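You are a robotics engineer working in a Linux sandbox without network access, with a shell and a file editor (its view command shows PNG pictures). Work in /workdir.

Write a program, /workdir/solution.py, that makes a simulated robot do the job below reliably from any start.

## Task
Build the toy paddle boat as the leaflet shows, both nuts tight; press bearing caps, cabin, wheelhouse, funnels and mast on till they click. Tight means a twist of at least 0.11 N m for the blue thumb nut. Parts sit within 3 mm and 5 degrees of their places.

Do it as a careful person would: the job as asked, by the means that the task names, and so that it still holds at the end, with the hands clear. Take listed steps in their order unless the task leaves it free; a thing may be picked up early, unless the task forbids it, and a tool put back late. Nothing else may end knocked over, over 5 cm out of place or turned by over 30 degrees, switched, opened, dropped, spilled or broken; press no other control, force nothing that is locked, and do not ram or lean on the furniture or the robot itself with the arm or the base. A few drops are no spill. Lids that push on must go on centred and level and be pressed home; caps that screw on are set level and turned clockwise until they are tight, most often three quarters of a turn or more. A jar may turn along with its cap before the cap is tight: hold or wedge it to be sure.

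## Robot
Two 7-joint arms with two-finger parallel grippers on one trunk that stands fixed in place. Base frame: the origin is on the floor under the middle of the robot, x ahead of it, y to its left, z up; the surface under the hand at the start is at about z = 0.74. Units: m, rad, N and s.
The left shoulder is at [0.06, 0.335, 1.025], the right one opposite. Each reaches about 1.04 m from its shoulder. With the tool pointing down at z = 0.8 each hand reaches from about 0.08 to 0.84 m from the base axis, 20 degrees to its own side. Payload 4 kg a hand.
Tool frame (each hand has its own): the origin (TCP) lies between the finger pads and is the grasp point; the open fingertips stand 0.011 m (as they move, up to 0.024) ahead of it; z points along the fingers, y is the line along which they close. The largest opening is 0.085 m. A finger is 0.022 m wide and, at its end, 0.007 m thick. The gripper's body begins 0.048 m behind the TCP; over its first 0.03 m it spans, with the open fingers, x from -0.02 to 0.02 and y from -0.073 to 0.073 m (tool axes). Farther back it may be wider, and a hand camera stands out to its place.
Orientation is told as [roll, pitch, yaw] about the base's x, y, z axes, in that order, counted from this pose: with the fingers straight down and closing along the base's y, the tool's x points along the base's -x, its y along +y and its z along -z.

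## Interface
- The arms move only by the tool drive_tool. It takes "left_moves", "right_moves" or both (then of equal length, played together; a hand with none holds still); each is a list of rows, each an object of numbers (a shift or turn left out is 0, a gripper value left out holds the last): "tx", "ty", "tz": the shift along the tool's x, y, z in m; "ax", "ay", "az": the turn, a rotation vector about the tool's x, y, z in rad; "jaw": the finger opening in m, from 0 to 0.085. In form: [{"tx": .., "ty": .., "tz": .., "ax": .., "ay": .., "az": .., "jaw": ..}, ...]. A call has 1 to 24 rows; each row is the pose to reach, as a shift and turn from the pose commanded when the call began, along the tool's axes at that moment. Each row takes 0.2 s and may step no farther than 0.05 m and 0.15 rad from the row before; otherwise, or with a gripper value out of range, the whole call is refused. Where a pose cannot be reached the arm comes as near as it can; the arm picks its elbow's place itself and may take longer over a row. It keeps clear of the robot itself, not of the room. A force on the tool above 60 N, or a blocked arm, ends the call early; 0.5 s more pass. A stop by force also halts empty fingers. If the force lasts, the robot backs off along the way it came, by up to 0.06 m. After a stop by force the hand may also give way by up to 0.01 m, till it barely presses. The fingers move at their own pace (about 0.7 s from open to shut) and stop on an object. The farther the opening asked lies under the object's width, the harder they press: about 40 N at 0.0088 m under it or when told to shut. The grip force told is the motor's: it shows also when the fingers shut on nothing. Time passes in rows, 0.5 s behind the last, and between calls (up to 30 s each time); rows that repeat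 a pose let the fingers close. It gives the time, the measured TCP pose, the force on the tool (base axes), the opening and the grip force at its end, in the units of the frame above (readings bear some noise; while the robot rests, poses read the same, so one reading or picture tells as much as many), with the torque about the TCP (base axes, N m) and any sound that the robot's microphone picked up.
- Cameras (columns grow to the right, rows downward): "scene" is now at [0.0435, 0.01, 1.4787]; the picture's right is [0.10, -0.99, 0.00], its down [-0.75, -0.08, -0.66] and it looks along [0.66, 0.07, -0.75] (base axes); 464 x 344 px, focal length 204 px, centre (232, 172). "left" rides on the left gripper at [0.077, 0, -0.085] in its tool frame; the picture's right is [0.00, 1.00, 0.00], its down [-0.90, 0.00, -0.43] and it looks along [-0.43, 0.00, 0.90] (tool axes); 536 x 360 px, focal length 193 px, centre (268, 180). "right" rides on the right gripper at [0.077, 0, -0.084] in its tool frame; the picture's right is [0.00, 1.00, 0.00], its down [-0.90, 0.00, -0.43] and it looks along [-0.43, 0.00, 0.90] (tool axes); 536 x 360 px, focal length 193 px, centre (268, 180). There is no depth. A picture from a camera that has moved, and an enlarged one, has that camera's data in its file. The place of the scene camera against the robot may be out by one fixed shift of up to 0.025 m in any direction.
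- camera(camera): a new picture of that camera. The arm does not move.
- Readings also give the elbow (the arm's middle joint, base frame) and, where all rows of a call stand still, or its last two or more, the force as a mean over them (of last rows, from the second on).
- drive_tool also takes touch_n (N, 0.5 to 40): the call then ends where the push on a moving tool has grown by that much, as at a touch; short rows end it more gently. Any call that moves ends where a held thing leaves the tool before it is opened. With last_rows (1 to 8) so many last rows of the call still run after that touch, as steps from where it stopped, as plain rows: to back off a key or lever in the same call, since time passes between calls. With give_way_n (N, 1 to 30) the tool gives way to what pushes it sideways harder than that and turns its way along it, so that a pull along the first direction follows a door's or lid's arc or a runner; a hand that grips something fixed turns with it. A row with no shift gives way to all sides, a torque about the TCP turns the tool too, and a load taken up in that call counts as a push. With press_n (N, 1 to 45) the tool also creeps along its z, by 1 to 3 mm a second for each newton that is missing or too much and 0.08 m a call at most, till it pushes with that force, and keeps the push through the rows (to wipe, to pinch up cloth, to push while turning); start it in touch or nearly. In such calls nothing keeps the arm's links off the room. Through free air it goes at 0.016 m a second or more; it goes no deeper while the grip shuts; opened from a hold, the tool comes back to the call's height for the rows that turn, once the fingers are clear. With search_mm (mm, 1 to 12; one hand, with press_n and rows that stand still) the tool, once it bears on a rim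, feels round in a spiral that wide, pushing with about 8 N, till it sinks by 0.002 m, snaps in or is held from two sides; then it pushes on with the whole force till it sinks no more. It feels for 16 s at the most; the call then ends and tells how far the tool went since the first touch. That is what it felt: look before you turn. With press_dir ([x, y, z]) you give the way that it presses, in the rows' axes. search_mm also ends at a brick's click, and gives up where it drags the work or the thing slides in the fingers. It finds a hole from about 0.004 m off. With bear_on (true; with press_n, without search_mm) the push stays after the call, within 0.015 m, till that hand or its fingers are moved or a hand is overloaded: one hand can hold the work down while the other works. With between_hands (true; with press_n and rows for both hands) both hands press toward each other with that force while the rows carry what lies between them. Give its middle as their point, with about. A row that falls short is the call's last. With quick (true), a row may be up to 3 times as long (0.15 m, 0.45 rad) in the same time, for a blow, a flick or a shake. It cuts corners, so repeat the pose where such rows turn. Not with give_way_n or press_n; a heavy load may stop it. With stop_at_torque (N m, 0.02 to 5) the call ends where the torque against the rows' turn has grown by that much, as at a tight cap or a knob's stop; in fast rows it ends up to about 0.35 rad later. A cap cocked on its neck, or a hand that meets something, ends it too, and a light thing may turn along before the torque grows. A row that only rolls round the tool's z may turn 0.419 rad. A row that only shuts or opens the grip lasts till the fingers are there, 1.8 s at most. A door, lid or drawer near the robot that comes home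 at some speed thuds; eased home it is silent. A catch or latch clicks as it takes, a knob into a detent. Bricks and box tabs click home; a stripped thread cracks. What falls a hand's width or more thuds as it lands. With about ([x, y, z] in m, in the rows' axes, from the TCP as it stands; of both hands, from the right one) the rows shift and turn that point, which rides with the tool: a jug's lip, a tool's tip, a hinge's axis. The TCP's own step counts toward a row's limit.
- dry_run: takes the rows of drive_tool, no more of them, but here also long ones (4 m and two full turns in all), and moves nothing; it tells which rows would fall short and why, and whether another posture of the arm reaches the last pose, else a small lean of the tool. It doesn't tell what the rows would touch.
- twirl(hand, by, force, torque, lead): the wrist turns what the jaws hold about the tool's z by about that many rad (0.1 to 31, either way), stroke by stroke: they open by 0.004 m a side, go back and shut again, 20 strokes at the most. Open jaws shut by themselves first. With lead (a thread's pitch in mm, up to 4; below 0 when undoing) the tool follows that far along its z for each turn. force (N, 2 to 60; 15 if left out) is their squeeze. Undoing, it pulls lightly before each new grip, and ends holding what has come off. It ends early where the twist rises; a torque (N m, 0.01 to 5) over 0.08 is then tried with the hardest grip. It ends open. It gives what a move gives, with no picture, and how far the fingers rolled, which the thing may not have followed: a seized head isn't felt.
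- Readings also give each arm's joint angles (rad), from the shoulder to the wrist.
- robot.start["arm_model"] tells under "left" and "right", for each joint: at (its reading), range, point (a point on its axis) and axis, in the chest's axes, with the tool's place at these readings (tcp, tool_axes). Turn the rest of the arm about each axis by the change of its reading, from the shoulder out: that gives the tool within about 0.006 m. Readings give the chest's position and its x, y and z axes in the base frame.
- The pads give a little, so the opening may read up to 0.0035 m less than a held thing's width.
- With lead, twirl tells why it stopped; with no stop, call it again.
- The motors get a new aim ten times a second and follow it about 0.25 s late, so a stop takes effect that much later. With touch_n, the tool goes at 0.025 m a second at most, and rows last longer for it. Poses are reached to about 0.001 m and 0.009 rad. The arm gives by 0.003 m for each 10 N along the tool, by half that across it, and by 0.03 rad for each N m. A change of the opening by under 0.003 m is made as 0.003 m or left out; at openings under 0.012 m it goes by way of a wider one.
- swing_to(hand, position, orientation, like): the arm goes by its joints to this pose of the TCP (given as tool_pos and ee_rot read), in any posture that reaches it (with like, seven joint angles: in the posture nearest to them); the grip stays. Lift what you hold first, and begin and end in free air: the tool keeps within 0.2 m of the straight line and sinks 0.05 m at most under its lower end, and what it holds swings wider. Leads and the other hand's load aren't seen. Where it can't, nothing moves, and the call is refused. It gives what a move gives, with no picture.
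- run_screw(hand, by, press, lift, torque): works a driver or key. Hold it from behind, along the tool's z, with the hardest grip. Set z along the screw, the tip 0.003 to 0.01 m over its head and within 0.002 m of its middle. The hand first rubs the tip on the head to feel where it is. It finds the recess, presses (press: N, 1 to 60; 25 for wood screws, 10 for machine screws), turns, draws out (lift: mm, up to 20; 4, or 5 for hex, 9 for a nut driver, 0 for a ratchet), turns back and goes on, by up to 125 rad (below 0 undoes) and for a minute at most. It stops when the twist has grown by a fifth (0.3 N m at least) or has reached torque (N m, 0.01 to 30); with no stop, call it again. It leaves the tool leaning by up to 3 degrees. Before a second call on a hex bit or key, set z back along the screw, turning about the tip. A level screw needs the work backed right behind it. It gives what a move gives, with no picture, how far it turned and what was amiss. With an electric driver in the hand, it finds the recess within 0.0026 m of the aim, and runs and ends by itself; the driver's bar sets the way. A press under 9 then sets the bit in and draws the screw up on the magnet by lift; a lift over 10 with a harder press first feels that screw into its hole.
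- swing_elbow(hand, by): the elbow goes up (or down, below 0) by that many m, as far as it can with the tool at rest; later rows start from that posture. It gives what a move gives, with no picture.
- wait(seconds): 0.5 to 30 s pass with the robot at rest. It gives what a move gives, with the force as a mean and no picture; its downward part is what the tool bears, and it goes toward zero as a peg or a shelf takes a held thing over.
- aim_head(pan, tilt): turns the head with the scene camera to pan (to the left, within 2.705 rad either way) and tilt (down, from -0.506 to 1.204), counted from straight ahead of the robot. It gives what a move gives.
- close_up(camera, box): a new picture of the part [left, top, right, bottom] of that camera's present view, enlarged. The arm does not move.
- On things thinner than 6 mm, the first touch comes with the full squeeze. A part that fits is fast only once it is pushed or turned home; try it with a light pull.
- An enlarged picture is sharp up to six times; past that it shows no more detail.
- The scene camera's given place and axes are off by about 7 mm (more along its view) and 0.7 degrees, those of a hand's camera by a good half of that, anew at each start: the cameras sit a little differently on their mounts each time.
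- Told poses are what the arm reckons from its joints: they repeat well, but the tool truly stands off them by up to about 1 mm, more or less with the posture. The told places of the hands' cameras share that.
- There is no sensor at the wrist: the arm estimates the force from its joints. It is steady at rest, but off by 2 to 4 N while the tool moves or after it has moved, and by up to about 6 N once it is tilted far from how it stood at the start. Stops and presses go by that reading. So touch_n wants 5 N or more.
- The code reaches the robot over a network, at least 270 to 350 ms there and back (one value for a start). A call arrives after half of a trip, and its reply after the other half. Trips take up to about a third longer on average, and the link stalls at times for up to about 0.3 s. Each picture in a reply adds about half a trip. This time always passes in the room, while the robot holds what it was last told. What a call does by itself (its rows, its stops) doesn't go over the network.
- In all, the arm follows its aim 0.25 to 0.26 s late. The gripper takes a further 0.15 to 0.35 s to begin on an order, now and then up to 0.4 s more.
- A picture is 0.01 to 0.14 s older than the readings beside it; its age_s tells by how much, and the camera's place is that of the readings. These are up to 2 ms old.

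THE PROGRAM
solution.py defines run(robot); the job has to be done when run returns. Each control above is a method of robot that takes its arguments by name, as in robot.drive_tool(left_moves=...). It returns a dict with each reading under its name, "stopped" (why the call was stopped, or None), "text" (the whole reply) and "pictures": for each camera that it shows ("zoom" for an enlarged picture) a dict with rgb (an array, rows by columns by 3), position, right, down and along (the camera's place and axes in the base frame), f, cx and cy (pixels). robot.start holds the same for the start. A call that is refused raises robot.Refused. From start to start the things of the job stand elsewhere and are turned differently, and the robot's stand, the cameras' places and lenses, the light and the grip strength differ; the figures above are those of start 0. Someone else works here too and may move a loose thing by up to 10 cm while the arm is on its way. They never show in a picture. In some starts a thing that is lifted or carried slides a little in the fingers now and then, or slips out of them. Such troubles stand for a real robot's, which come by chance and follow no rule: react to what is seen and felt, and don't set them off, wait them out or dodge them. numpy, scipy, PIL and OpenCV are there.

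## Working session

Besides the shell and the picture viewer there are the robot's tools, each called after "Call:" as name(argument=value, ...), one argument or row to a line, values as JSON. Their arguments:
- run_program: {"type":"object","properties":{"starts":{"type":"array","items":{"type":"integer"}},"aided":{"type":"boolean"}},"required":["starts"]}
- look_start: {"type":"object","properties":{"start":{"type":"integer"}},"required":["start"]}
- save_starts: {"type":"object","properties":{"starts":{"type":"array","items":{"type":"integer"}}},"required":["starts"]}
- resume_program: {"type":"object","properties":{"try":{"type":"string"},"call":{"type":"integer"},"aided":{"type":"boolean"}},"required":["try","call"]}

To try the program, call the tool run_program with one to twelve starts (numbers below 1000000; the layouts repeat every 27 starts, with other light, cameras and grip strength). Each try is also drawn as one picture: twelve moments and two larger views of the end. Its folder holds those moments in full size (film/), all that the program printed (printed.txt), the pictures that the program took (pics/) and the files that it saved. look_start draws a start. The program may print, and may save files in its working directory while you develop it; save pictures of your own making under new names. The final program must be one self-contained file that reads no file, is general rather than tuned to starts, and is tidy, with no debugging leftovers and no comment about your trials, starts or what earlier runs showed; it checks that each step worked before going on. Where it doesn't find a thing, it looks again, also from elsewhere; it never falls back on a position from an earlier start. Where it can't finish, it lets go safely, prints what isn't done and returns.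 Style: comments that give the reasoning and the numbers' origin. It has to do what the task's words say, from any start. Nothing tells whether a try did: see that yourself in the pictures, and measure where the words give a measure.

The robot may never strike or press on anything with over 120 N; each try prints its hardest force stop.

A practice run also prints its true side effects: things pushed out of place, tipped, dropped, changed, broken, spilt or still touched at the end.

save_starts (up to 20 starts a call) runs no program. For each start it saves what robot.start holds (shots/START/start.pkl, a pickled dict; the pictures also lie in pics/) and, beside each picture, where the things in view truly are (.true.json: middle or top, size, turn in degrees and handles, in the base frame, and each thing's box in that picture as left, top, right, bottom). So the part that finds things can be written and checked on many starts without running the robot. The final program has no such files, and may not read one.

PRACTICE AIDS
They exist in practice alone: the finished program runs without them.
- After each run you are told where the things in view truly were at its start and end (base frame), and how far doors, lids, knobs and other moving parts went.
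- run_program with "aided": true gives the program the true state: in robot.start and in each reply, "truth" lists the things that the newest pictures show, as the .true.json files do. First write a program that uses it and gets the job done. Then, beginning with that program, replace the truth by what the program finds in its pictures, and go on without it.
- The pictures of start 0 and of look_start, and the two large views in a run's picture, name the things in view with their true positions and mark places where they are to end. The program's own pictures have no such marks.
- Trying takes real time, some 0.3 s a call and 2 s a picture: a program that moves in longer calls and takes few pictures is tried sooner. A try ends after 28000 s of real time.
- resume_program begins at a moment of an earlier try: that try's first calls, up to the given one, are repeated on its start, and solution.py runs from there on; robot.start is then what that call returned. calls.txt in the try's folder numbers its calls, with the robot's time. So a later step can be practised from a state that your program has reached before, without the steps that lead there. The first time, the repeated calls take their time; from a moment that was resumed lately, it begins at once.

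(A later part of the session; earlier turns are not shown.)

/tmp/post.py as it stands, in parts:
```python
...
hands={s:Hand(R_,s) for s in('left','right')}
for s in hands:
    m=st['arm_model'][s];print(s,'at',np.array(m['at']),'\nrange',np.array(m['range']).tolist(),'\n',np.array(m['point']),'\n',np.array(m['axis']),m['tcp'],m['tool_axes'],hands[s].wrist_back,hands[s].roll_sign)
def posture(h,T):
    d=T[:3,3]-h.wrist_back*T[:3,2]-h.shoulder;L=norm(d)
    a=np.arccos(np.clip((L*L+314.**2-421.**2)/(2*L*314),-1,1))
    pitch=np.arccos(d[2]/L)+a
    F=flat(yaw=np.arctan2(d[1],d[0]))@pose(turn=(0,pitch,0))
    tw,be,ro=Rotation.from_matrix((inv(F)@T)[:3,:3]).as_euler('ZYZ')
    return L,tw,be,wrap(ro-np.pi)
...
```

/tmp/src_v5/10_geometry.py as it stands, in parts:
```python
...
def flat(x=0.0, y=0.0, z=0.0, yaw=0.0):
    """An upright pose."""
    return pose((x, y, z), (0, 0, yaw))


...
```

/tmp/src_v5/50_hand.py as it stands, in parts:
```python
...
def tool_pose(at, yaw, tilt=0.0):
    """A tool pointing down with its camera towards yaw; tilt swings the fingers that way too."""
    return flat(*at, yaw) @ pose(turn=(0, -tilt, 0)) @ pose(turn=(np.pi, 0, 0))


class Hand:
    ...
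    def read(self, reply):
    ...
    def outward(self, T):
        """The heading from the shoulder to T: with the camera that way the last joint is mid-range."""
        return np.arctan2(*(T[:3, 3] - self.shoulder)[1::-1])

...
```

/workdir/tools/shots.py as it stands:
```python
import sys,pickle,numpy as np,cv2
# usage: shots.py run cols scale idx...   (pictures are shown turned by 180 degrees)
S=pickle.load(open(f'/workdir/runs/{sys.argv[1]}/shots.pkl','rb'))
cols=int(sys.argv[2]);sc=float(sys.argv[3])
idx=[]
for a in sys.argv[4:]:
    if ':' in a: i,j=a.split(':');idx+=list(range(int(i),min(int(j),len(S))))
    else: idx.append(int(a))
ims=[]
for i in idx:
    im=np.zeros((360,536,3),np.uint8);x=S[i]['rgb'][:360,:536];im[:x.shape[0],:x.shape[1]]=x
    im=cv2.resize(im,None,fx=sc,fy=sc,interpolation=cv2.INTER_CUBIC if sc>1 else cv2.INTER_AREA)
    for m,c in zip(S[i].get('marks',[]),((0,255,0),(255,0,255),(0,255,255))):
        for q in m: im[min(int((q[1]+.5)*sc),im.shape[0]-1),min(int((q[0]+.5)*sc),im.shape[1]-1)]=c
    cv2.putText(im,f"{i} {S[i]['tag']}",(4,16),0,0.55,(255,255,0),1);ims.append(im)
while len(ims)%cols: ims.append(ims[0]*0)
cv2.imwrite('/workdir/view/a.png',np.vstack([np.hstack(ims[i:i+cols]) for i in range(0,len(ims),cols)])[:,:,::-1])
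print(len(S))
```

```bash
cd /workdir && cat > /tmp/post2.py <<'EOF'
exec(open('/tmp/post.py').read().split('rows=[]')[0].replace('print(s,','(s,'))
h=hands['left']
for tilt in (1.12,1.25,-0.45,0.6):
  print('tilt',tilt)
  for x,y in ((620,0),(620,300),(750,0),(750,300),(880,200)):
    out=h.outward(flat(x,y))
    print((x,y),' | '.join('%4.1f: %3d %4.1f %3.1f %4.1f'%((dy,)+posture(h,tool_pose((x,y,760),out+dy,tilt))) for dy in (0,.5,1,1.5,2,2.5,3)))
EOF
OMP_NUM_THREADS=1 python3 /tmp/post2.py
```

```text
tilt 1.12
(620, 0)  0.0: 396  3.1 1.1 -3.1 |  0.5: 449  2.3 1.0 -3.0 |  1.0: 569  1.4 1.1 -2.6 |  1.5: 703  1.0 1.6 -2.2 |  2.0: 820  0.9 2.1 -2.1 |  2.5: 901  0.6 2.4 -2.4 |  3.0: 938  0.2 2.5 -3.0
(620, 300)  0.0: 311 -3.1 1.5 -3.1 |  0.5: 367  2.3 1.2  3.0 |  1.0: 490  1.5 1.1 -2.8 |  1.5: 622  1.0 1.5 -2.5 |  2.0: 734  0.9 2.1 -2.2 |  2.5: 812  0.6 2.4 -2.5 |  3.0: 848  0.1 2.5 -3.0
(750, 0)  0.0: 505  3.1 0.8 -3.1 |  0.5: 555  2.1 0.8 -2.7 |  1.0: 672  1.3 1.1 -2.1 |  1.5: 808  1.1 1.8 -1.8 |  2.0: 928  0.9 2.1 -2.1 |  2.5: 1013  0.7 2.4 -2.4 |  3.0: 1052  0.2 2.6 -3.0
(750, 300)  0.0: 432 -3.1 1.0 -3.1 |  0.5: 484  2.2 0.9 -2.9 |  1.0: 603  1.4 1.1 -2.4 |  1.5: 738  1.1 1.8 -1.9 |  2.0: 856  0.9 2.1 -2.1 |  2.5: 938  0.6 2.4 -2.4 |  3.0: 976  0.2 2.5 -3.0
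(880, 200)  0.0: 568  3.1 0.6 -3.1 |  0.5: 615  2.0 0.7 -2.4 |  1.0: 731  1.2 1.2 -1.7 |  1.5: 867  1.1 1.7 -1.8 |  2.0: 989  0.9 2.1 -2.0 |  2.5: 1075  0.7 2.4 -2.4 |  3.0: 1115  0.2 2.6 -2.9
tilt 1.25
(620, 0)  0.0: 396 -3.1 1.4 -3.1 |  0.5: 451  2.3 1.2 -3.1 |  1.0: 577  1.5 1.2 -2.6 |  1.5: 716  1.1 1.7 -2.2 |  2.0: 836  1.0 2.2 -2.1 |  2.5: 920  0.7 2.5 -2.4 |  3.0: 959  0.2 2.6 -2.9
(620, 300)  0.0: 315 -3.1 1.7 -3.1 |  0.5: 374  2.2 1.4  3.0 |  1.0: 501  1.5 1.3 -2.9 |  1.5: 637  1.0 1.6 -2.5 |  2.0: 752  1.0 2.2 -2.1 |  2.5: 833  0.7 2.5 -2.4 |  3.0: 869  0.2 2.6 -3.0
(750, 0)  0.0: 502  3.1 1.0 -3.1 |  0.5: 554  2.2 1.0 -2.8 |  1.0: 678  1.4 1.2 -2.2 |  1.5: 819  1.2 1.8 -1.9 |  2.0: 943  1.0 2.2 -2.0 |  2.5: 1031  0.8 2.5 -2.3 |  3.0: 1072  0.2 2.7 -2.9
(750, 300)  0.0: 431 -3.1 1.2 -3.1 |  0.5: 485  2.3 1.1 -3.0 |  1.0: 610  1.5 1.2 -2.5 |  1.5: 750  1.2 1.8 -1.9 |  2.0: 872  1.0 2.2 -2.1 |  2.5: 957  0.7 2.5 -2.4 |  3.0: 997  0.2 2.6 -2.9
(880, 200)  0.0: 563  3.1 0.8 -3.1 |  0.5: 614  2.1 0.9 -2.6 |  1.0: 736  1.3 1.3 -1.7 |  1.5: 878  1.2 1.8 -1.8 |  2.0: 1004  1.1 2.2 -2.0 |  2.5: 1094  0.8 2.5 -2.3 |  3.0: 1135  0.2 2.7 -2.9
tilt -0.45
(620, 0)  0.0: 787 -0.0 2.0  0.0 |  0.5: 774 -0.2 2.0 -0.5 |  1.0: 734 -0.3 1.9 -0.9 |  1.5: 676 -0.5 1.3 -1.1 |  2.0: 609 -0.6 0.9 -1.4 |  2.5: 551 -0.7 0.5 -1.8 |  3.0: 520 -0.4 0.2 -2.6
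(620, 300)  0.0: 696 -0.0 1.7  0.0 |  0.5: 682 -0.2 1.6 -0.4 |  1.0: 644 -0.3 1.3 -0.7 |  1.5: 586 -0.5 1.0 -1.0 |  2.0: 520 -0.7 0.7 -1.2 |  2.5: 461 -1.1 0.4 -1.4 |  3.0: 428 -1.7 0.1 -1.3
(750, 0)  0.0: 902  0.0 2.0  0.0 |  0.5: 888 -0.2 2.0 -0.5 |  1.0: 848 -0.4 1.9 -0.9 |  1.5: 788 -0.4 1.7 -1.4 |  2.0: 722 -0.5 1.3 -1.7 |  2.5: 664 -0.4 0.8 -2.1 |  3.0: 634 -0.1 0.5 -2.9
(750, 300)  0.0: 826 -0.0 2.0  0.0 |  0.5: 812 -0.2 2.0 -0.5 |  1.0: 772 -0.4 1.9 -0.9 |  1.5: 713 -0.4 1.4 -1.2 |  2.0: 647 -0.5 1.0 -1.5 |  2.5: 589 -0.6 0.6 -1.9 |  3.0: 558 -0.2 0.3 -2.7
(880, 200)  0.0: 966 -0.0 2.0  0.0 |  0.5: 951 -0.2 2.0 -0.5 |  1.0: 911 -0.4 1.9 -0.9 |  1.5: 851 -0.4 1.7 -1.4 |  2.0: 785 -0.4 1.5 -1.8 |  2.5: 728 -0.3 1.1 -2.3 |  3.0: 698 -0.1 0.8 -2.9
tilt 0.6
(620, 0)  0.0: 478 -3.1 0.1  3.1 |  0.5: 506  1.4 0.4 -1.9 |  1.0: 577  0.9 0.8 -1.9 |  1.5: 664  0.6 1.2 -2.0 |  2.0: 743  0.5 1.9 -2.1 |  2.5: 800  0.3 2.1 -2.5 |  3.0: 826  0.1 2.2 -3.0
(620, 300)  0.0: 386 -3.1 0.3  3.1 |  0.5: 416  1.9 0.4 -2.5 |  1.0: 489  1.1 0.7 -2.2 |  1.5: 576  0.7 1.0 -2.3 |  2.0: 653  0.5 1.4 -2.4 |  2.5: 709  0.3 1.8 -2.7 |  3.0: 735  0.1 2.2 -3.0
(750, 0)  0.0: 592 -0.0 0.2  0.0 |  0.5: 619  0.8 0.5 -1.2 |  1.0: 689  0.7 1.0 -1.5 |  1.5: 775  0.6 1.6 -1.7 |  2.0: 855  0.5 1.9 -2.1 |  2.5: 913  0.3 2.1 -2.5 |  3.0: 940  0.1 2.2 -3.0
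(750, 300)  0.0: 516 -0.0 0.0  0.0 |  0.5: 544  1.1 0.4 -1.7 |  1.0: 614  0.8 0.8 -1.8 |  1.5: 701  0.6 1.4 -1.9 |  2.0: 780  0.5 1.9 -2.1 |  2.5: 838  0.3 2.1 -2.5 |  3.0: 864  0.1 2.2 -3.0
(880, 200)  0.0: 656 -0.0 0.4  0.0 |  0.5: 683  0.5 0.7 -1.0 |  1.0: 751  0.6 1.4 -1.3 |  1.5: 837  0.6 1.6 -1.7 |  2.0: 918  0.5 1.9 -2.1 |  2.5: 977  0.3 2.1 -2.5 |  3.0: 1004  0.1 2.2 -3.0
```

```bash
cd /workdir && for r in 95 96 84 87 88; do echo == $r; grep -n 'TROUBLE\|DEV DROP\|GIVEN\|checkpoint recover\|\* rescue' runs/025_start$r/log.txt | cut -c1-250; done
```

```text
== 95
181:* DEV DROP cap [671.7 203.4 838.8]
182:* TROUBLE let go on purpose
183:== checkpoint recover cap call 128
239:* rescue cap left 51.697 Pinch(axis=0, width=29.8, point=(0, 0, 6)) 41.8 take [ 0.    0.01 -1.  ] 0.587 put [ 0.02  0.   -1.  ] -0.262 [572.47 261.55 745.62] [0. 1. 0.]
287:* rescue cap left 18.83 Pinch(axis=0, width=29.8, point=(0, 0, 6)) 41.8 take [-0.3  -0.02 -0.96] -0.259 put [ 0.94  0.   -0.34] -0.262 [578.27 260.   739.63] [-0. -0.  1.]
304:* TROUBLE the left hand can't reach [558. 265. 881.]
305:== checkpoint recover cap call 193
443:* TROUBLE the cap doesn't go into its place
444:== checkpoint recover cap call 277
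585:* TROUBLE the cap doesn't go into its place
586:== checkpoint recover cap call 364
728:* TROUBLE the cap doesn't go into its place
729:== checkpoint recover cap call 452
793:* rescue cap left 19.188 Pinch(axis=0, width=29.8, point=(0, 0, 6)) 41.8 take [-0.3   0.   -0.96] -0.259 put [ 0.95  0.   -0.3 ] -0.262 [578.27 260.   739.63] [-0.  0.  1.]
810:* TROUBLE the left hand can't reach [558. 266. 881.]
811:* GIVEN UP cap
1067:* DEV DROP purple sailor [682.6 -42.4 841.7]
1068:* TROUBLE let go on purpose
1069:== checkpoint recover purple sailor call 682
1200:* rescue purple sailor right 17.916 Pinch(axis=1, width=17.4, point=(0, 0, 13)) 29.4 take [-0.43  0.   -0.9 ] -1.02 put [ 0.91  0.   -0.41] 0.262 [ 579.86 -240.    740.  ] [-0. -0.  1.]
1217:* TROUBLE the right hand can't reach [ 562. -245.  884.]
1218:== checkpoint recover purple sailor call 751
1399:* rescue purple sailor right 16.829 Pinch(axis=1, width=17.4, point=(0, 0, 13)) 29.4 take [-0.3   0.   -0.96] -1.02 put [ 0.96  0.   -0.28] 0.262 [ 579.86 -240.    740.  ] [-0.  0.  1.]
1416:* TROUBLE the right hand can't reach [ 561. -245.  884.]
1417:== checkpoint recover purple sailor call 833
1688:* rescue purple sailor right 18.007 Pinch(axis=1, width=17.4, point=(0, 0, 13)) 29.4 take [-0.43  0.   -0.9 ] -1.03 put [ 0.91  0.   -0.4 ] 0.262 [ 579.86 -240.    740.  ] [-0.  0.  1.]
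1705:* TROUBLE the right hand can't reach [ 561. -245.  883.]
1706:== checkpoint recover purple sailor call 931
1842:* rescue purple sailor right 15.7 Pinch(axis=1, width=17.4, point=(0, 0, 13)) 29.4 take [-0.3   0.   -0.96] -1.042 put [ 0.95  0.   -0.32] 0.262 [ 579.86 -240.    740.  ] [-0. -0.  1.]
1859:* TROUBLE the right hand can't reach [ 562. -245.  883.]
1860:== checkpoint recover purple sailor call 1005
2131:* rescue purple sailor right 17.722 Pinch(axis=1, width=17.4, point=(0, 0, 13)) 29.4 take [-0.43  0.   -0.9 ] -1.058 put [ 0.92  0.   -0.4 ] 0.262 [ 579.86 -240.    740.  ] [-0.  0.  1.]
2148:* TROUBLE the right hand can't reach [ 561. -245.  883.]
2149:* GIVEN UP purple sailor
2218:* TROUBLE the right hand can't reach [663. -52. 857.]
2219:== checkpoint recover ring call 1154
2317:* TROUBLE the right hand can't reach [663. -52. 857.]
2318:== checkpoint recover ring call 1208
2421:* TROUBLE the right hand can't reach [663. -52. 857.]
2422:== checkpoint recover ring call 1267
2518:* TROUBLE the right hand can't reach [663. -52. 857.]
2519:== checkpoint recover ring call 1319
2619:* TROUBLE the right hand can't reach [663. -53. 856.]
2620:== checkpoint recover ring call 1375
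2718:* TROUBLE the right hand can't reach [663. -53. 857.]
2719:* GIVEN UP ring
2750:* DEV DROP cabin [664.5  57.  869.9]
2751:* TROUBLE let go on purpose
2752:== checkpoint recover cabin call 1453
2825:* rescue cabin left 16.001 Pinch(axis=1, width=51.9, point=(0, 0, 20)) 63.9 take [-0.   -0.32 -0.95] -1.674 put [ 0.  0. -1.] 0.0 [613.75 300.   740.  ] [ 0. -0.  1.]
2875:* rescue cabin left 12.459 Pinch(axis=0, width=67.9, point=(0, 0, 20)) 79.9 take [ 0.    0.01 -1.  ] -1.575 put [-0.23  0.   -0.97] -0.0 [613.75 300.   740.  ] [-0.  0.  1.]
3026:* TROUBLE the right hand can't reach [668.  27. 917.]
3027:== checkpoint recover funnel call 1612
3038:* TROUBLE the right hand can't reach [663. -22. 942.]
3039:== checkpoint recover funnel call 1622
3132:* TROUBLE the right hand can't reach [668.  27. 917.]
3133:== checkpoint recover funnel call 1672
3225:* TROUBLE the right hand can't reach [668.  27. 917.]
3226:== checkpoint recover funnel call 1721
3356:* DEV DROP funnel [647.9  82.9 919.9]
3357:* TROUBLE let go on purpose
3358:== checkpoint recover funnel call 1796
3506:* TROUBLE the funnel is not to be seen
3507:== checkpoint recover funnel call 1895
3590:* rescue funnel left 56.267 Pinch(axis=1, width=18.8, point=(0, 0, 15)) 30.8 take [-0.  0. -1.] -0.286 put [-0.04  0.   -1.  ] 0.0 [ 561.86 -140.    750.37] [ 0.  1. -0.]
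3651:* rescue funnel right 11.338 Pinch(axis=1, width=20.8, point=(0, 0, 33)) 32.8 take [-0.3   0.   -0.96] 0.008 put [ 0.94  0.   -0.33] 0.262 [ 580.81 -140.    740.  ] [-0. -0.  1.]
3725:* TROUBLE the left hand can't reach [ 582. -139.  895.]
3726:== checkpoint recover funnel call 1993
== 96
137:* DEV DROP float [638.3 176.1 843.5]
138:* TROUBLE let go on purpose
139:== checkpoint recover float call 103
201:* rescue float left 52.216 Pinch(axis=2, width=27.6, point=(0, 0, 14)) 39.6 take [ 0.  0. -1.] -0.187 put [-0.  0. -1.] -0.262 [588.69 393.47 757.75] [-0.  1.  0.]
249:* rescue float left 16.117 Pinch(axis=0, width=41.8, point=(0, 0, 14)) 53.8 take [-0.3  -0.   -0.96] 1.31 put [ 0.96  0.   -0.29] -0.0 [585.08 380.   767.6 ] [ 0.  0. -1.]
266:* TROUBLE the left hand can't reach [570. 380. 877.]
267:== checkpoint recover float call 174
278:* TROUBLE the left hand can't reach [576. 382. 901.]
279:== checkpoint recover float call 184
352:* rescue float left 14.83 Pinch(axis=0, width=41.8, point=(0, 0, 14)) 53.8 take [-0.3  -0.01 -0.96] 1.308 put [ 0.96  0.   -0.29] -0.262 [585.08 220.   739.7 ] [-0. -0.  1.]
375:* TROUBLE the left hand can't reach [421. 259. 919.]
376:== checkpoint recover float call 251
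448:* TROUBLE the fingers did not close on the float
449:== checkpoint recover float call 293
589:* DEV DROP cap [715.3 203.3 839.9]
590:* TROUBLE let go on purpose
591:== checkpoint recover cap call 380
653:* rescue cap left 52.009 Pinch(axis=0, width=29.8, point=(0, 0, 6)) 41.8 take [ 0.   -0.01 -1.  ] -0.674 put [ 0.26  0.   -0.97] -0.262 [572.47 221.55 745.62] [ 0.  1. -0.]
662:* TROUBLE the left hand can't reach [693. 291. 838.]
663:== checkpoint recover cap call 423
674:* TROUBLE the left hand can't reach [688. 284. 913.]
675:== checkpoint recover cap call 433
686:* TROUBLE the left hand can't reach [685. 289. 960.]
687:== checkpoint recover cap call 443
698:* TROUBLE the left hand can't reach [ 682.  294. 1005.]
699:== checkpoint recover cap call 453
759:* rescue cap left 50.931 Pinch(axis=0, width=29.8, point=(0, 0, 6)) 41.8 take [ 0.  0. -1.] -0.673 put [ 0.01  0.   -1.  ] -0.262 [572.47 221.55 745.62] [-0.  1.  0.]
768:* TROUBLE the left hand can't reach [693. 291. 838.]
769:* GIVEN UP cap
== 84
102:* DEV DROP weight [592.6  71.3 840.9]
103:* TROUBLE let go on purpose
104:== checkpoint recover weight call 79
172:* rescue weight right 16.384 Pinch(axis=1, width=24.0, point=(0, 0, 10)) 36.0 take [ 0.9  -0.   -0.44] 1.024 put [-0.43  0.   -0.9 ] 0.785 [ 597.5  -239.99  740.  ] [0. 0. 1.]
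279:* DEV DROP float [645.4 224.6 843.4]
280:* TROUBLE let go on purpose
281:== checkpoint recover float call 161
354:* rescue float left 14.798 Pinch(axis=1, width=35.7, point=(0, 0, 14)) 47.7 take [-0.3  -0.   -0.96] 0.944 put [ 0.96  0.   -0.29] -0.262 [585.08 220.   767.6 ] [-0.  0. -1.]
381:* TROUBLE the left hand can't reach [418. 254. 911.]
382:== checkpoint recover float call 231
605:* DEV DROP deck [616.1  53.3 836.8]
606:* TROUBLE let go on purpose
607:== checkpoint recover deck call 374
1033:* DEV DROP funnel [673.9  85.2 917.3]
1034:* TROUBLE let go on purpose
1035:== checkpoint recover funnel call 652
1119:* rescue funnel left 12.189 Pinch(axis=1, width=18.8, point=(0, 0, 15)) 30.8 take [-0.3   0.   -0.96] -1.445 put [ 0.94  0.   -0.33] -0.785 [ 580.81 -140.    740.  ] [-0. -0.  1.]
== 87
95:* TROUBLE the fingers did not close on the weight
96:== checkpoint recover weight call 73
467:* DEV DROP nut [639.1  63.9 842.9]
468:* TROUBLE let go on purpose
469:== checkpoint recover nut call 306
554:* rescue nut left 9.81 Pinch(axis=1, width=21.6, point=(0, 0, 9)) 33.6 take [-0.    0.01 -1.  ] -0.37 put [ 0.  0. -1.] -0.262 [576.96 260.   740.1 ] [-0.  0.  1.]
839:* DEV DROP wheelhouse [596.6  44.4 885.9]
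840:* TROUBLE let go on purpose
841:== checkpoint recover wheelhouse call 524
950:* TROUBLE the wheelhouse is not to be seen
951:== checkpoint recover wheelhouse call 603
1058:* TROUBLE the wheelhouse is not to be seen
1059:== checkpoint recover wheelhouse call 680
1166:* TROUBLE the wheelhouse is not to be seen
1167:== checkpoint recover wheelhouse call 757
1274:* TROUBLE the wheelhouse is not to be seen
1275:== checkpoint recover wheelhouse call 834
1382:* TROUBLE the wheelhouse is not to be seen
1383:* GIVEN UP wheelhouse
== 88
166:* DEV DROP wheel [654.8 143.2 871. ]
167:* TROUBLE let go on purpose
168:== checkpoint recover wheel call 121
286:* DEV DROP cap [657.2 136.8 839.2]
287:* TROUBLE let go on purpose
288:== checkpoint recover cap call 196
344:* rescue cap left 55.291 Pinch(axis=1, width=11.8, point=(0, 0, 6)) 23.8 take [ 0.95  0.01 -0.32] -1.486 put [-0.33  0.   -0.94] -0.524 [603.46 197.   754.75] [-1.  0.  0.]
351:* TROUBLE the fingers met something on their way down to the cap
352:== checkpoint recover cap call 230
409:* rescue cap left 55.194 Pinch(axis=1, width=11.8, point=(0, 0, 6)) 23.8 take [ 0.95  0.01 -0.32] -1.498 put [-0.31  0.   -0.95] -0.262 [604.06 198.45 754.75] [ 1. -0. -0.]
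416:* TROUBLE the fingers met something on their way down to the cap
417:== checkpoint recover cap call 265
474:* rescue cap left 55.244 Pinch(axis=1, width=11.8, point=(0, 0, 6)) 23.8 take [ 0.95  0.   -0.32] -1.503 put [-0.32  0.   -0.95] -0.0 [604.27 200.   754.75] [ 1. -0.  0.]
481:* TROUBLE the fingers met something on their way down to the cap
482:== checkpoint recover cap call 300
539:* rescue cap left 56.35 Pinch(axis=1, width=11.8, point=(0, 0, 6)) 23.8 take [ 0.85 -0.01 -0.52] -1.534 put [-0.52  0.   -0.85] 0.785 [602.51 204.24 754.75] [-1.  0.  0.]
587:* rescue cap right 18.087 Pinch(axis=1, width=11.8, point=(0, 0, 6)) 23.8 take [ 0.95 -0.   -0.32] 0.794 put [-0.32  0.   -0.95] 2.356 [578.27  60.   739.63] [0. 0. 1.]
595:* TROUBLE the fingers met something on their way down to the cap
596:== checkpoint recover cap call 357
654:* rescue cap right 18.098 Pinch(axis=1, width=11.8, point=(0, 0, 6)) 23.8 take [ 0.95 -0.   -0.32] 0.821 put [-0.32  0.   -0.95] 2.356 [578.27  60.   739.63] [0. 0. 1.]
662:* TROUBLE the fingers met something on their way down to the cap
663:* GIVEN UP cap
680:* TROUBLE the fingers did not close on the cap
681:== checkpoint recover cap call 406
1149:* DEV DROP funnel [690.  -31.  916.1]
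1150:* TROUBLE let go on purpose
1151:== checkpoint recover funnel call 711
1567:* TROUBLE the funnel is not to be seen
1568:== checkpoint recover funnel call 886
1879:* TROUBLE no hand can get the hull out and upright
1880:== checkpoint recover funnel call 972
2193:* TROUBLE no hand can get the hull out and upright
2194:== checkpoint recover funnel call 1060
2506:* TROUBLE no hand can get the hull out and upright
2507:== checkpoint recover funnel call 1147
2853:* TROUBLE the funnel is not to be seen
2854:== checkpoint recover funnel call 1266
3200:* TROUBLE the funnel is not to be seen
3201:* GIVEN UP funnel
```

```bash
cd /workdir && sed -n '344,351p;539,548p;587,595p' runs/025_start88/log.txt | cut -c1-250; echo; sed -n '395,443p' runs/025_start95/log.txt | cut -c1-220
```

```text
* rescue cap left 55.291 Pinch(axis=1, width=11.8, point=(0, 0, 6)) 23.8 take [ 0.95  0.01 -0.32] -1.486 put [-0.33  0.   -0.94] -0.524 [603.46 197.   754.75] [-1.  0.  0.]
  #226 l drive n=13 d=[36.3, -121.6, 41.4, 1009.5] jaw=0.06 -> [610.6 274.3 880.1] F [1.5, 1.9, 2.4] Tz -0.59 w 60.0 0.1  
  #227 l drive n=3 d=[-63.6, -0.6, 21.1, 0.9] -> [610.  273.6 813.1] F [0.6, 1.1, 3.4] Tz -0.6 w 60.0 0.1  
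  #228 picture 96 zoom 6.0
* stray 0.613 [ 0.23  0.04 -0.04]
  #229 l drive n=2 d=[-37.2, -0.9, 12.1, 3.9] jaw=0.0238 -> [610.2 273.7 774.2] F [1.3, 0.7, 4.2] Tz -0.59 w 23.9 0.1  
  #230 l drive touch_n=7 n=5 d=[-15.0, -0.3, 4.8, -0.5] -> [610.8 274.7 763. ] F [1.8, 2.1, 3.6] Tz -0.64 w 23.9 0.0 stopped in row 5 (left hand): the force on the tool changed  
* TROUBLE the fingers met something on their way down to the cap
* rescue cap left 56.35 Pinch(axis=1, width=11.8, point=(0, 0, 6)) 23.8 take [ 0.85 -0.01 -0.52] -1.534 put [-0.52  0.   -0.85] 0.785 [602.51 204.24 754.75] [-1.  0.  0.]
  #331 l drive n=13 d=[37.0, -118.4, 41.5, 1112.2] jaw=0.06 -> [610.1 271.2 879.8] F [0.2, -0.5, 1.8] Tz -0.34 w 60.4 0.0  
  #332 l drive n=3 d=[-54.0, 0.7, 33.1, 0.3] -> [610.1 270.9 816.1] F [0.6, -0.2, 2.4] Tz -0.29 w 60.4 0.0  
  #333 picture 144 zoom 6.0
* stray 0.547 [-0.75 -0.01 -0.05]
  #334 l drive n=2 d=[-33.7, 1.1, 20.5, 1.1] jaw=0.0238 -> [609.7 271.1 777.4] F [2.0, -1.1, 2.1] Tz -0.47 w 24.3 0.1  
  #335 l drive touch_n=7 n=5 d=[-13.1, 0.2, 8.0, 1.3] -> [609.5 271.2 762.2] F [2.2, 1.2, 2.4] Tz -0.48 w 24.3 0.0  
  #336 l drive n=3 d=[0.0, 0.0, 0.0, 0.0] jaw=0.0008000000000000007 -> [609.5 271.1 762.3] F [2.2, 1.3, 2.4] Tz -0.49 w 12.0 57.6  
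  #337 l drive n=4 d=[101.1, -1.2, -62.0, -0.9] -> [609.6 271.1 881.5] F [1.0, 0.9, 1.4] Tz -0.45 w 12.0 57.8  
  #338 l drive n=20 d=[30.7, 2.9, 50.7, -2375.6] -> [609.6 212.2 879.6] F [1.0, -1.2, 2.9] Tz -0.13 w 12.0 58.1  
* rescue cap right 18.087 Pinch(axis=1, width=11.8, point=(0, 0, 6)) 23.8 take [ 0.95 -0.   -0.32] 0.794 put [-0.32  0.   -0.95] 2.356 [578.27  60.   739.63] [0. 0. 1.]
  #352 l drive n=10 d=[-48.0, -310.4, -120.6, -240.4] -> [ 519.9  430.3 1010.5] F [0.3, -3.8, 3.1] Tz -0.02 w 84.7 0.0  
  #353 r drive n=17 d=[50.3, -614.8, 135.9, -661.5] jaw=0.06 -> [584.6 184.6 880.8] F [4.7, -2.8, -2.0] Tz 0.79 w 60.4 0.0  
  #354 r drive n=3 d=[-63.8, 0.2, 21.1, -0.4] -> [585.1 184.6 813.7] F [3.9, -2.6, -1.6] Tz 0.45 w 60.4 0.1  
  #355 picture 149 zoom 5.4
* stray 0.667 [-0.24  1.11  0.03]
  #356 r drive n=2 d=[-20.5, -1.0, 7.3, -1.8] jaw=0.0238 -> [584.3 185.7 792. ] F [4.8, -4.3, -1.6] Tz 0.88 w 24.3 0.0  
  #357 r drive touch_n=7 n=10 d=[-31.7, 0.1, 10.5, -0.9] -> [584.9 185.2 763.9] F [4.7, -3.5, -1.9] Tz 0.81 w 24.3 0.1 stopped in row 10 (right hand): the force on the tool change 
* TROUBLE the fingers met something on their way down to the cap

* off [-0.42 -0.25  8.98] [0.07 1.22 3.08]
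  #249 l drive touch_n=5 n=12 d=[0.2, -0.0, 15.7, 1.2] -> [707.8 166.7 811.1] F [0.1, 0.2, 1.0] Tz 0.17 w 29.9 54.7 stopped in row 6 (left hand): the force on the tool changed  
* depth cap True [-0.22 -0.15  6.48]
  #250 l drive press_n=10 n=6 d=[0.0, 0.0, 0.0, 0.0] -> [708.3 166.8 810.6] F [-1.2, -0.1, 10.3] Tz 0.29 w 29.9 54.7  
* search cap {} [ 0.28 -0.05  5.98]
  #251 l drive press_n=10 search_mm=3 n=6 d=[0.0, 0.0, 0.0, 0.0] -> [706.5 164.5 810.7] F [3.6, 0.3, 6.7] Tz 0.11 w 29.9 54.7  ['the left tool went since the first touch: [-0.0019, -0.0023, 0.0]']
* search cap {'search_mm': 3} [-1.52 -2.35  6.08]
  #252 l drive n=2 d=[0.2, -0.1, -27.9, 0.0] -> [703.8 164.3 831.6] F [0.2, -0.3, 1.2] Tz 0.13 w 29.9 54.8  
  #253 l drive n=2 d=[2.7, -0.2, -7.0, 9.2] -> [707.  164.8 837.9] F [-0.3, -0.1, 0.1] Tz 0.27 w 29.9 54.7  
  #254 l drive n=2 d=[1.7, -1.7, -0.1, -12.8] -> [708.9 166.2 839. ] F [-0.5, -1.0, -0.9] Tz -0.13 w 29.9 54.5  
  #255 picture 89 zoom 1.9
* boat 0.762 [669.01  24.99 739.98] -1.565 [-0.71  0.75 -0.02] [-0.63 -1.4 ]
  #256 l drive n=2 d=[-0.9, -0.8, 6.5, 0.2] -> [707.6 167.4 833.2] F [-0.1, -1.3, -0.4] Tz 0.15 w 29.9 55.2  
  #257 picture 90 zoom 5.1
* load cap 0.95 [-0.08  0.   -0.06] [-0.39  0.26 -0.54] [0.17 0.15 0.28]
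* fitted hull 0.801 [-0.06 -0.1   0.08] [ 0.56 -0.2   1.52]
  #258 l drive n=2 d=[-0.2, 0.3, 8.2, -1.0] -> [708.  166.6 824.7] F [1.5, 0.4, -0.4] Tz -0.01 w 29.9 54.5  
  #259 l drive n=2 d=[-0.2, -0.0, 11.1, -0.6] -> [707.5 166.9 813.4] F [0.1, -0.7, 0.9] Tz 0.11 w 29.9 54.5  
* off [ 0.04 -0.05  8.46] [-3.   -3.11 -1.46]
  #260 l drive touch_n=5 n=12 d=[-0.0, 0.1, 15.5, -0.6] -> [707.  167.1 810.9] F [-0.1, 0.1, 0.4] Tz 0.01 w 29.9 55.0 stopped in row 7 (left hand): the force on the tool changed  
* depth cap True [-0.46  0.15  5.96]
  #261 l drive press_n=10 n=6 d=[0.0, 0.0, 0.0, 0.0] -> [707.8 166.9 810.9] F [-1.3, 0.4, 10.4] Tz -0.07 w 29.9 54.9  
* search cap {} [ 0.34 -0.05  5.96]
  #262 l drive press_n=10 search_mm=3 n=6 d=[0.0, 0.0, 0.0, 0.0] -> [705.2 164.9 810.8] F [2.3, 0.2, 7.1] Tz -0.01 w 29.9 55.0  ['the left tool went since the first touch: [-0.0025, -0.002, 0.0]']
* search cap {'search_mm': 3} [-2.26 -2.05  5.86]
  #263 l drive n=2 d=[0.1, -0.1, -27.8, 0.0] -> [703.5 165.4 832.6] F [0.1, -0.4, -0.6] Tz 0.25 w 29.9 54.8  
  #264 l drive n=2 d=[1.7, 0.5, -6.0, 22.2] -> [705.5 164.9 837.3] F [0.0, 0.5, -0.6] Tz 0.03 w 29.9 54.9  
  #265 l drive n=2 d=[2.4, -2.2, -0.4, -29.3] -> [708.  166.9 839. ] F [-0.5, -1.0, 0.7] Tz 0.11 w 29.9 54.8  
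  #266 picture 91 zoom 1.9
* boat 0.786 [669.55  24.8  740.18] -1.562 [ 0.54 -0.19  0.18] [-0.47 -3.04]
  #267 l drive n=2 d=[-0.1, 0.0, 6.4, -4.8] -> [708.  167.1 833. ] F [0.2, 0.0, 0.9] Tz 0.11 w 29.9 55.2  
  #268 picture 92 zoom 5.1
* load cap 0.95 [-0.07  0.   -0.08] [-0.18  0.24 -0.27] [0.17 0.15 0.28]
* fitted hull 0.795 [ 0.27  0.04 -0.02] [ 0.15 -0.04 -0.4 ]
  #269 l drive n=2 d=[0.3, 0.1, 8.2, 0.7] -> [708.2 167.3 824.4] F [0.7, 0.3, -0.3] Tz 0.15 w 29.9 54.8  
  #270 l drive n=2 d=[0.0, 0.2, 11.0, 0.6] -> [708.  167.2 813.9] F [-0.3, 0.2, 0.3] Tz 0.22 w 29.9 55.3  
* off [-0.16  0.22  9.04] [-0.84  1.99  1.58]
  #271 l drive touch_n=5 n=12 d=[0.1, 0.2, 15.7, 0.6] -> [708.2 167.3 810.8] F [-0.3, -0.4, 0.7] Tz 0.01 w 29.9 54.7 stopped in row 6 (left hand): the force on the tool changed  
* depth cap True [0.04 0.32 5.94]
  #272 l drive press_n=10 n=6 d=[0.0, 0.0, 0.0, 0.0] -> [708.4 167.3 810.6] F [-1.3, 1.0, 10.1] Tz 0.26 w 29.9 54.7  
* search cap {} [0.24 0.32 5.74]
  #273 l drive press_n=10 search_mm=3 n=6 d=[0.0, 0.0, 0.0, 0.0] -> [705.2 166.9 810.8] F [1.8, -2.7, 7.2] Tz -0.05 w 29.9 54.9  ['the left tool went since the first touch: [-0.0028, -0.0004, 0.0]']
* search cap {'search_mm': 3} [-2.96 -0.08  5.94]
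  #274 l drive n=2 d=[0.3, 0.0, -28.0, 0.0] -> [704.1 169.2 832.8] F [0.6, 0.0, -0.5] Tz 0.02 w 29.9 54.5  
  #275 l drive n=2 d=[1.1, 2.3, -6.0, 1.0] -> [705.  166.9 838.9] F [0.5, 0.2, -0.9] Tz 0.13 w 29.9 54.5  
  #276 l drive n=2 d=[2.7, -0.0, 0.3, -4.4] -> [707.3 167.5 837.9] F [-0.7, -0.4, -0.2] Tz 0.08 w 29.9 54.8  
  #277 picture 93 zoom 1.9
* boat 0.802 [669.16  25.56 739.71] -1.564 [-0.39  0.76 -0.29] [ 0.88 -1.5 ]
* TROUBLE the cap doesn't go into its place
```

```bash
cd /workdir && sed -n '183,800p' runs/025_start95/log.txt | grep -n '^\*\|==' | grep -v '\* boat\|fitted\|search\|depth\|\* off\|\* load' | awk '/pose/{c++; if(c>0){p[c]=$0}; next} {if(c){n=asort(p); print "   ..poses", c; c=0; delete p}; print}' | cut -c1-200 | head -70
```

```text
1:== checkpoint recover cap call 128
22:* survey [] hull:0.52(669,25) cap:0.64(646,416) cap:0.65(687,313) cabin:0.54(815,259) wheelh:0.53(869,362) deck:0.63(799,-215) nut:0.46(745,-70) ring:0.63(577,-121) funnel:0.62(652,-175) funnel:0.6
   ..poses 24
56:* sight cap [687.74 313.49 745.99] [689.01 313.34 743.57] 0.428 [-0.01  1.   -0.02] [688.03 314.24 745.93] 740.0
57:* rescue cap left 51.697 Pinch(axis=0, width=29.8, point=(0, 0, 6)) 41.8 take [ 0.    0.01 -1.  ] 0.587 put [ 0.02  0.   -1.  ] -0.262 [572.47 261.55 745.62] [0. 1. 0.]
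61:* stray 0.875 [-0.19 -0.73  0.02]
   ..poses 24
104:* sight cap [578.27 260.   745.62] [580.23 259.33 742.77] 0.375 [0.02 1.   0.04] [578.97 259.95 746.09] 740.0
105:* rescue cap left 18.83 Pinch(axis=0, width=29.8, point=(0, 0, 6)) 41.8 take [-0.3  -0.02 -0.96] -0.259 put [ 0.94  0.   -0.34] -0.262 [578.27 260.   739.63] [-0. -0.  1.]
109:* stray 0.819 [-0.68  0.47 -0.14]
122:* TROUBLE the left hand can't reach [558. 265. 881.]
123:== checkpoint recover cap call 193
149:* survey [] hull:0.52(668,25) cap:0.56(577,259) cap:0.62(645,416) cabin:0.54(815,259) wheelh:0.51(868,362) deck:0.63(798,-215) nut:0.46(745,-70) ring:0.62(577,-120) funnel:0.63(652,-175) funnel:0.
   ..poses 24
183:* sight cap [577.23 259.22 745.98] [580.04 258.55 742.41] 0.47 [-0.02 -0.01  1.  ] [578.66 259.23 745.92] 740.0
184:* recovered cap
185:* plan cap left 4.965 29.8 41.8 tilt 0.0 yaw -0.266 0.006
190:* inspect cap [(0.897, array([ 0.02,  0.04, -0.05]), 1.31)]
201:* hold right 7.098 [68.    0.   31.12] yaw -1.042 tilt 0.0
261:* TROUBLE the cap doesn't go into its place
262:== checkpoint recover cap call 277
291:* survey [] hull:0.54(668,26) cap:0.57(578,259) cap:0.59(646,416) cabin:0.54(815,259) wheelh:0.47(869,362) deck:0.63(799,-214) nut:0.51(745,-69) ring:0.63(577,-120) funnel:0.63(652,-174) funnel:0.
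   ..poses 24
325:* sight cap [578.06 259.35 745.99] [580.59 259.03 742.67] 0.476 [0.01 0.02 1.  ] [579.   259.32 745.86] 740.0
326:* recovered cap
327:* plan cap left 4.939 29.8 41.8 tilt 0.0 yaw -0.259 0.003
332:* inspect cap [(0.891, array([-0.09, -0.02, -0.04]), -1.83)]
343:* hold right 7.025 [68.   -0.   31.12] yaw -1.046 tilt 0.0
403:* TROUBLE the cap doesn't go into its place
404:== checkpoint recover cap call 364
433:* survey [] hull:0.52(666,24) deck:0.62(798,-215) cap:0.57(578,259) cap:0.64(645,416) cabin:0.53(815,259) wheelh:0.52(868,363) nut:0.46(744,-70) ring:0.61(576,-121) funnel:0.62(651,-175) funnel:0.
   ..poses 24
467:* sight cap [578.32 259.12 745.98] [580.93 258.65 742.64] 0.466 [-0.01  0.01  1.  ] [579.4  259.42 745.8 ] 740.0
468:* recovered cap
469:* plan cap left 4.964 29.8 41.8 tilt 0.0 yaw -0.256 -0.004
474:* inspect cap [(0.888, array([-0.26,  0.08, -0.05]), -1.82)]
486:* hold right 6.938 [68.    0.   31.12] yaw -1.052 tilt 0.0
546:* TROUBLE the cap doesn't go into its place
547:== checkpoint recover cap call 452
576:* survey [] hull:0.54(666,24) deck:0.61(798,-216) cap:0.61(579,258) cap:0.62(646,416) cabin:0.53(815,260) wheelh:0.47(869,363) nut:0.47(744,-70) ring:0.63(576,-121) funnel:0.64(651,-176) funnel:0.
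   ..poses 24
610:* sight cap [579.47 258.75 745.99] [581.99 257.34 741.28] 0.42 [-0.    1.    0.01] [580.88 258.35 745.73] 740.0
611:* rescue cap left 19.188 Pinch(axis=0, width=29.8, point=(0, 0, 6)) 41.8 take [-0.3   0.   -0.96] -0.259 put [ 0.95  0.   -0.3 ] -0.262 [578.27 260.   739.63] [-0.  0.  1.]
615:* stray 0.833 [-1.66  1.03  0.02]
```

```bash
cd /workdir && sed -n '325,366p' runs/025_start95/log.txt | cut -c1-140 | grep -v ' drive' ; python3 tools/shots.py 025_start95 3 1.0 76:80 83 85
```

```text
  #214 picture 75 zoom 1.0
  #215 picture 76 zoom 3.2
  #216 picture 77 zoom 2.8
  #217 picture 78 zoom 3.3
  #218 picture 79 zoom 2.8
* survey [] hull:0.52(668,25) cap:0.56(577,259) cap:0.62(645,416) cabin:0.54(815,259) wheelh:0.51(868,362) deck:0.63(798,-215) nut:0.46(745,
  #221 picture 80 zoom 3.8
  #223 picture 81 zoom 4.3
  #225 picture 82 zoom 4.6
  #227 picture 83 zoom 4.3
*    pose 0.375 169.233 16.157 [577.72 259.47 746.82]
*    pose 0.47 231.448 1.073 [578.66 259.22 746.68]
*    pose 0.47 231.461 1.076 [578.66 259.22 746.68]
*    pose 0.34 148.957 20.663 [579.8  259.   747.13]
*    pose 0.47 231.452 1.079 [578.66 259.22 746.68]
*    pose 0.337 149.725 20.503 [579.79 259.01 747.12]
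*    pose 0.38 156.287 31.453 [577.05 259.63 748.06]
*    pose 0.379 153.477 29.874 [577.17 259.61 748.13]
*    pose 0.394 128.856 55.867 [578.77 259.17 745.97]
*    pose 0.47 231.77 1.079 [578.66 259.22 746.68]
*    pose 0.47 231.46 1.072 [578.66 259.22 746.68]
*    pose 0.47 231.463 1.073 [578.66 259.22 746.68]
*    pose 0.47 231.458 1.077 [578.66 259.22 746.68]
*    pose 0.396 204.131 90.303 [578.63 259.19 746.59]
*    pose 0.322 185.355 178.921 [578.69 259.13 746.04]
*    pose 0.353 190.782 91.006 [574.71 260.29 746.68]
*    pose 0.13 76.598 87.489 [580.7  267.85 758.22]
*    pose 0.165 67.685 86.738 [572.58 251.27 758.15]
*    pose 0.219 58.776 93.316 [576.37 250.9  753.66]
*    pose 0.173 44.477 91.151 [580.88 267.92 755.  ]
*    pose 0.081 22.413 4.012 [575.4  250.31 742.49]
*    pose 0.097 11.743 171.312 [574.25 250.87 745.27]
*    pose 0.051 -5.571 92.383 [574.57 250.74 743.63]
*    pose 0.047 -7.609 80.618 [575.13 251.33 746.11]
* sight cap [577.23 259.22 745.98] [580.04 258.55 742.41] 0.47 [-0.02 -0.01  1.  ] [578.66 259.23 745.92] 740.0
* recovered cap
732
```

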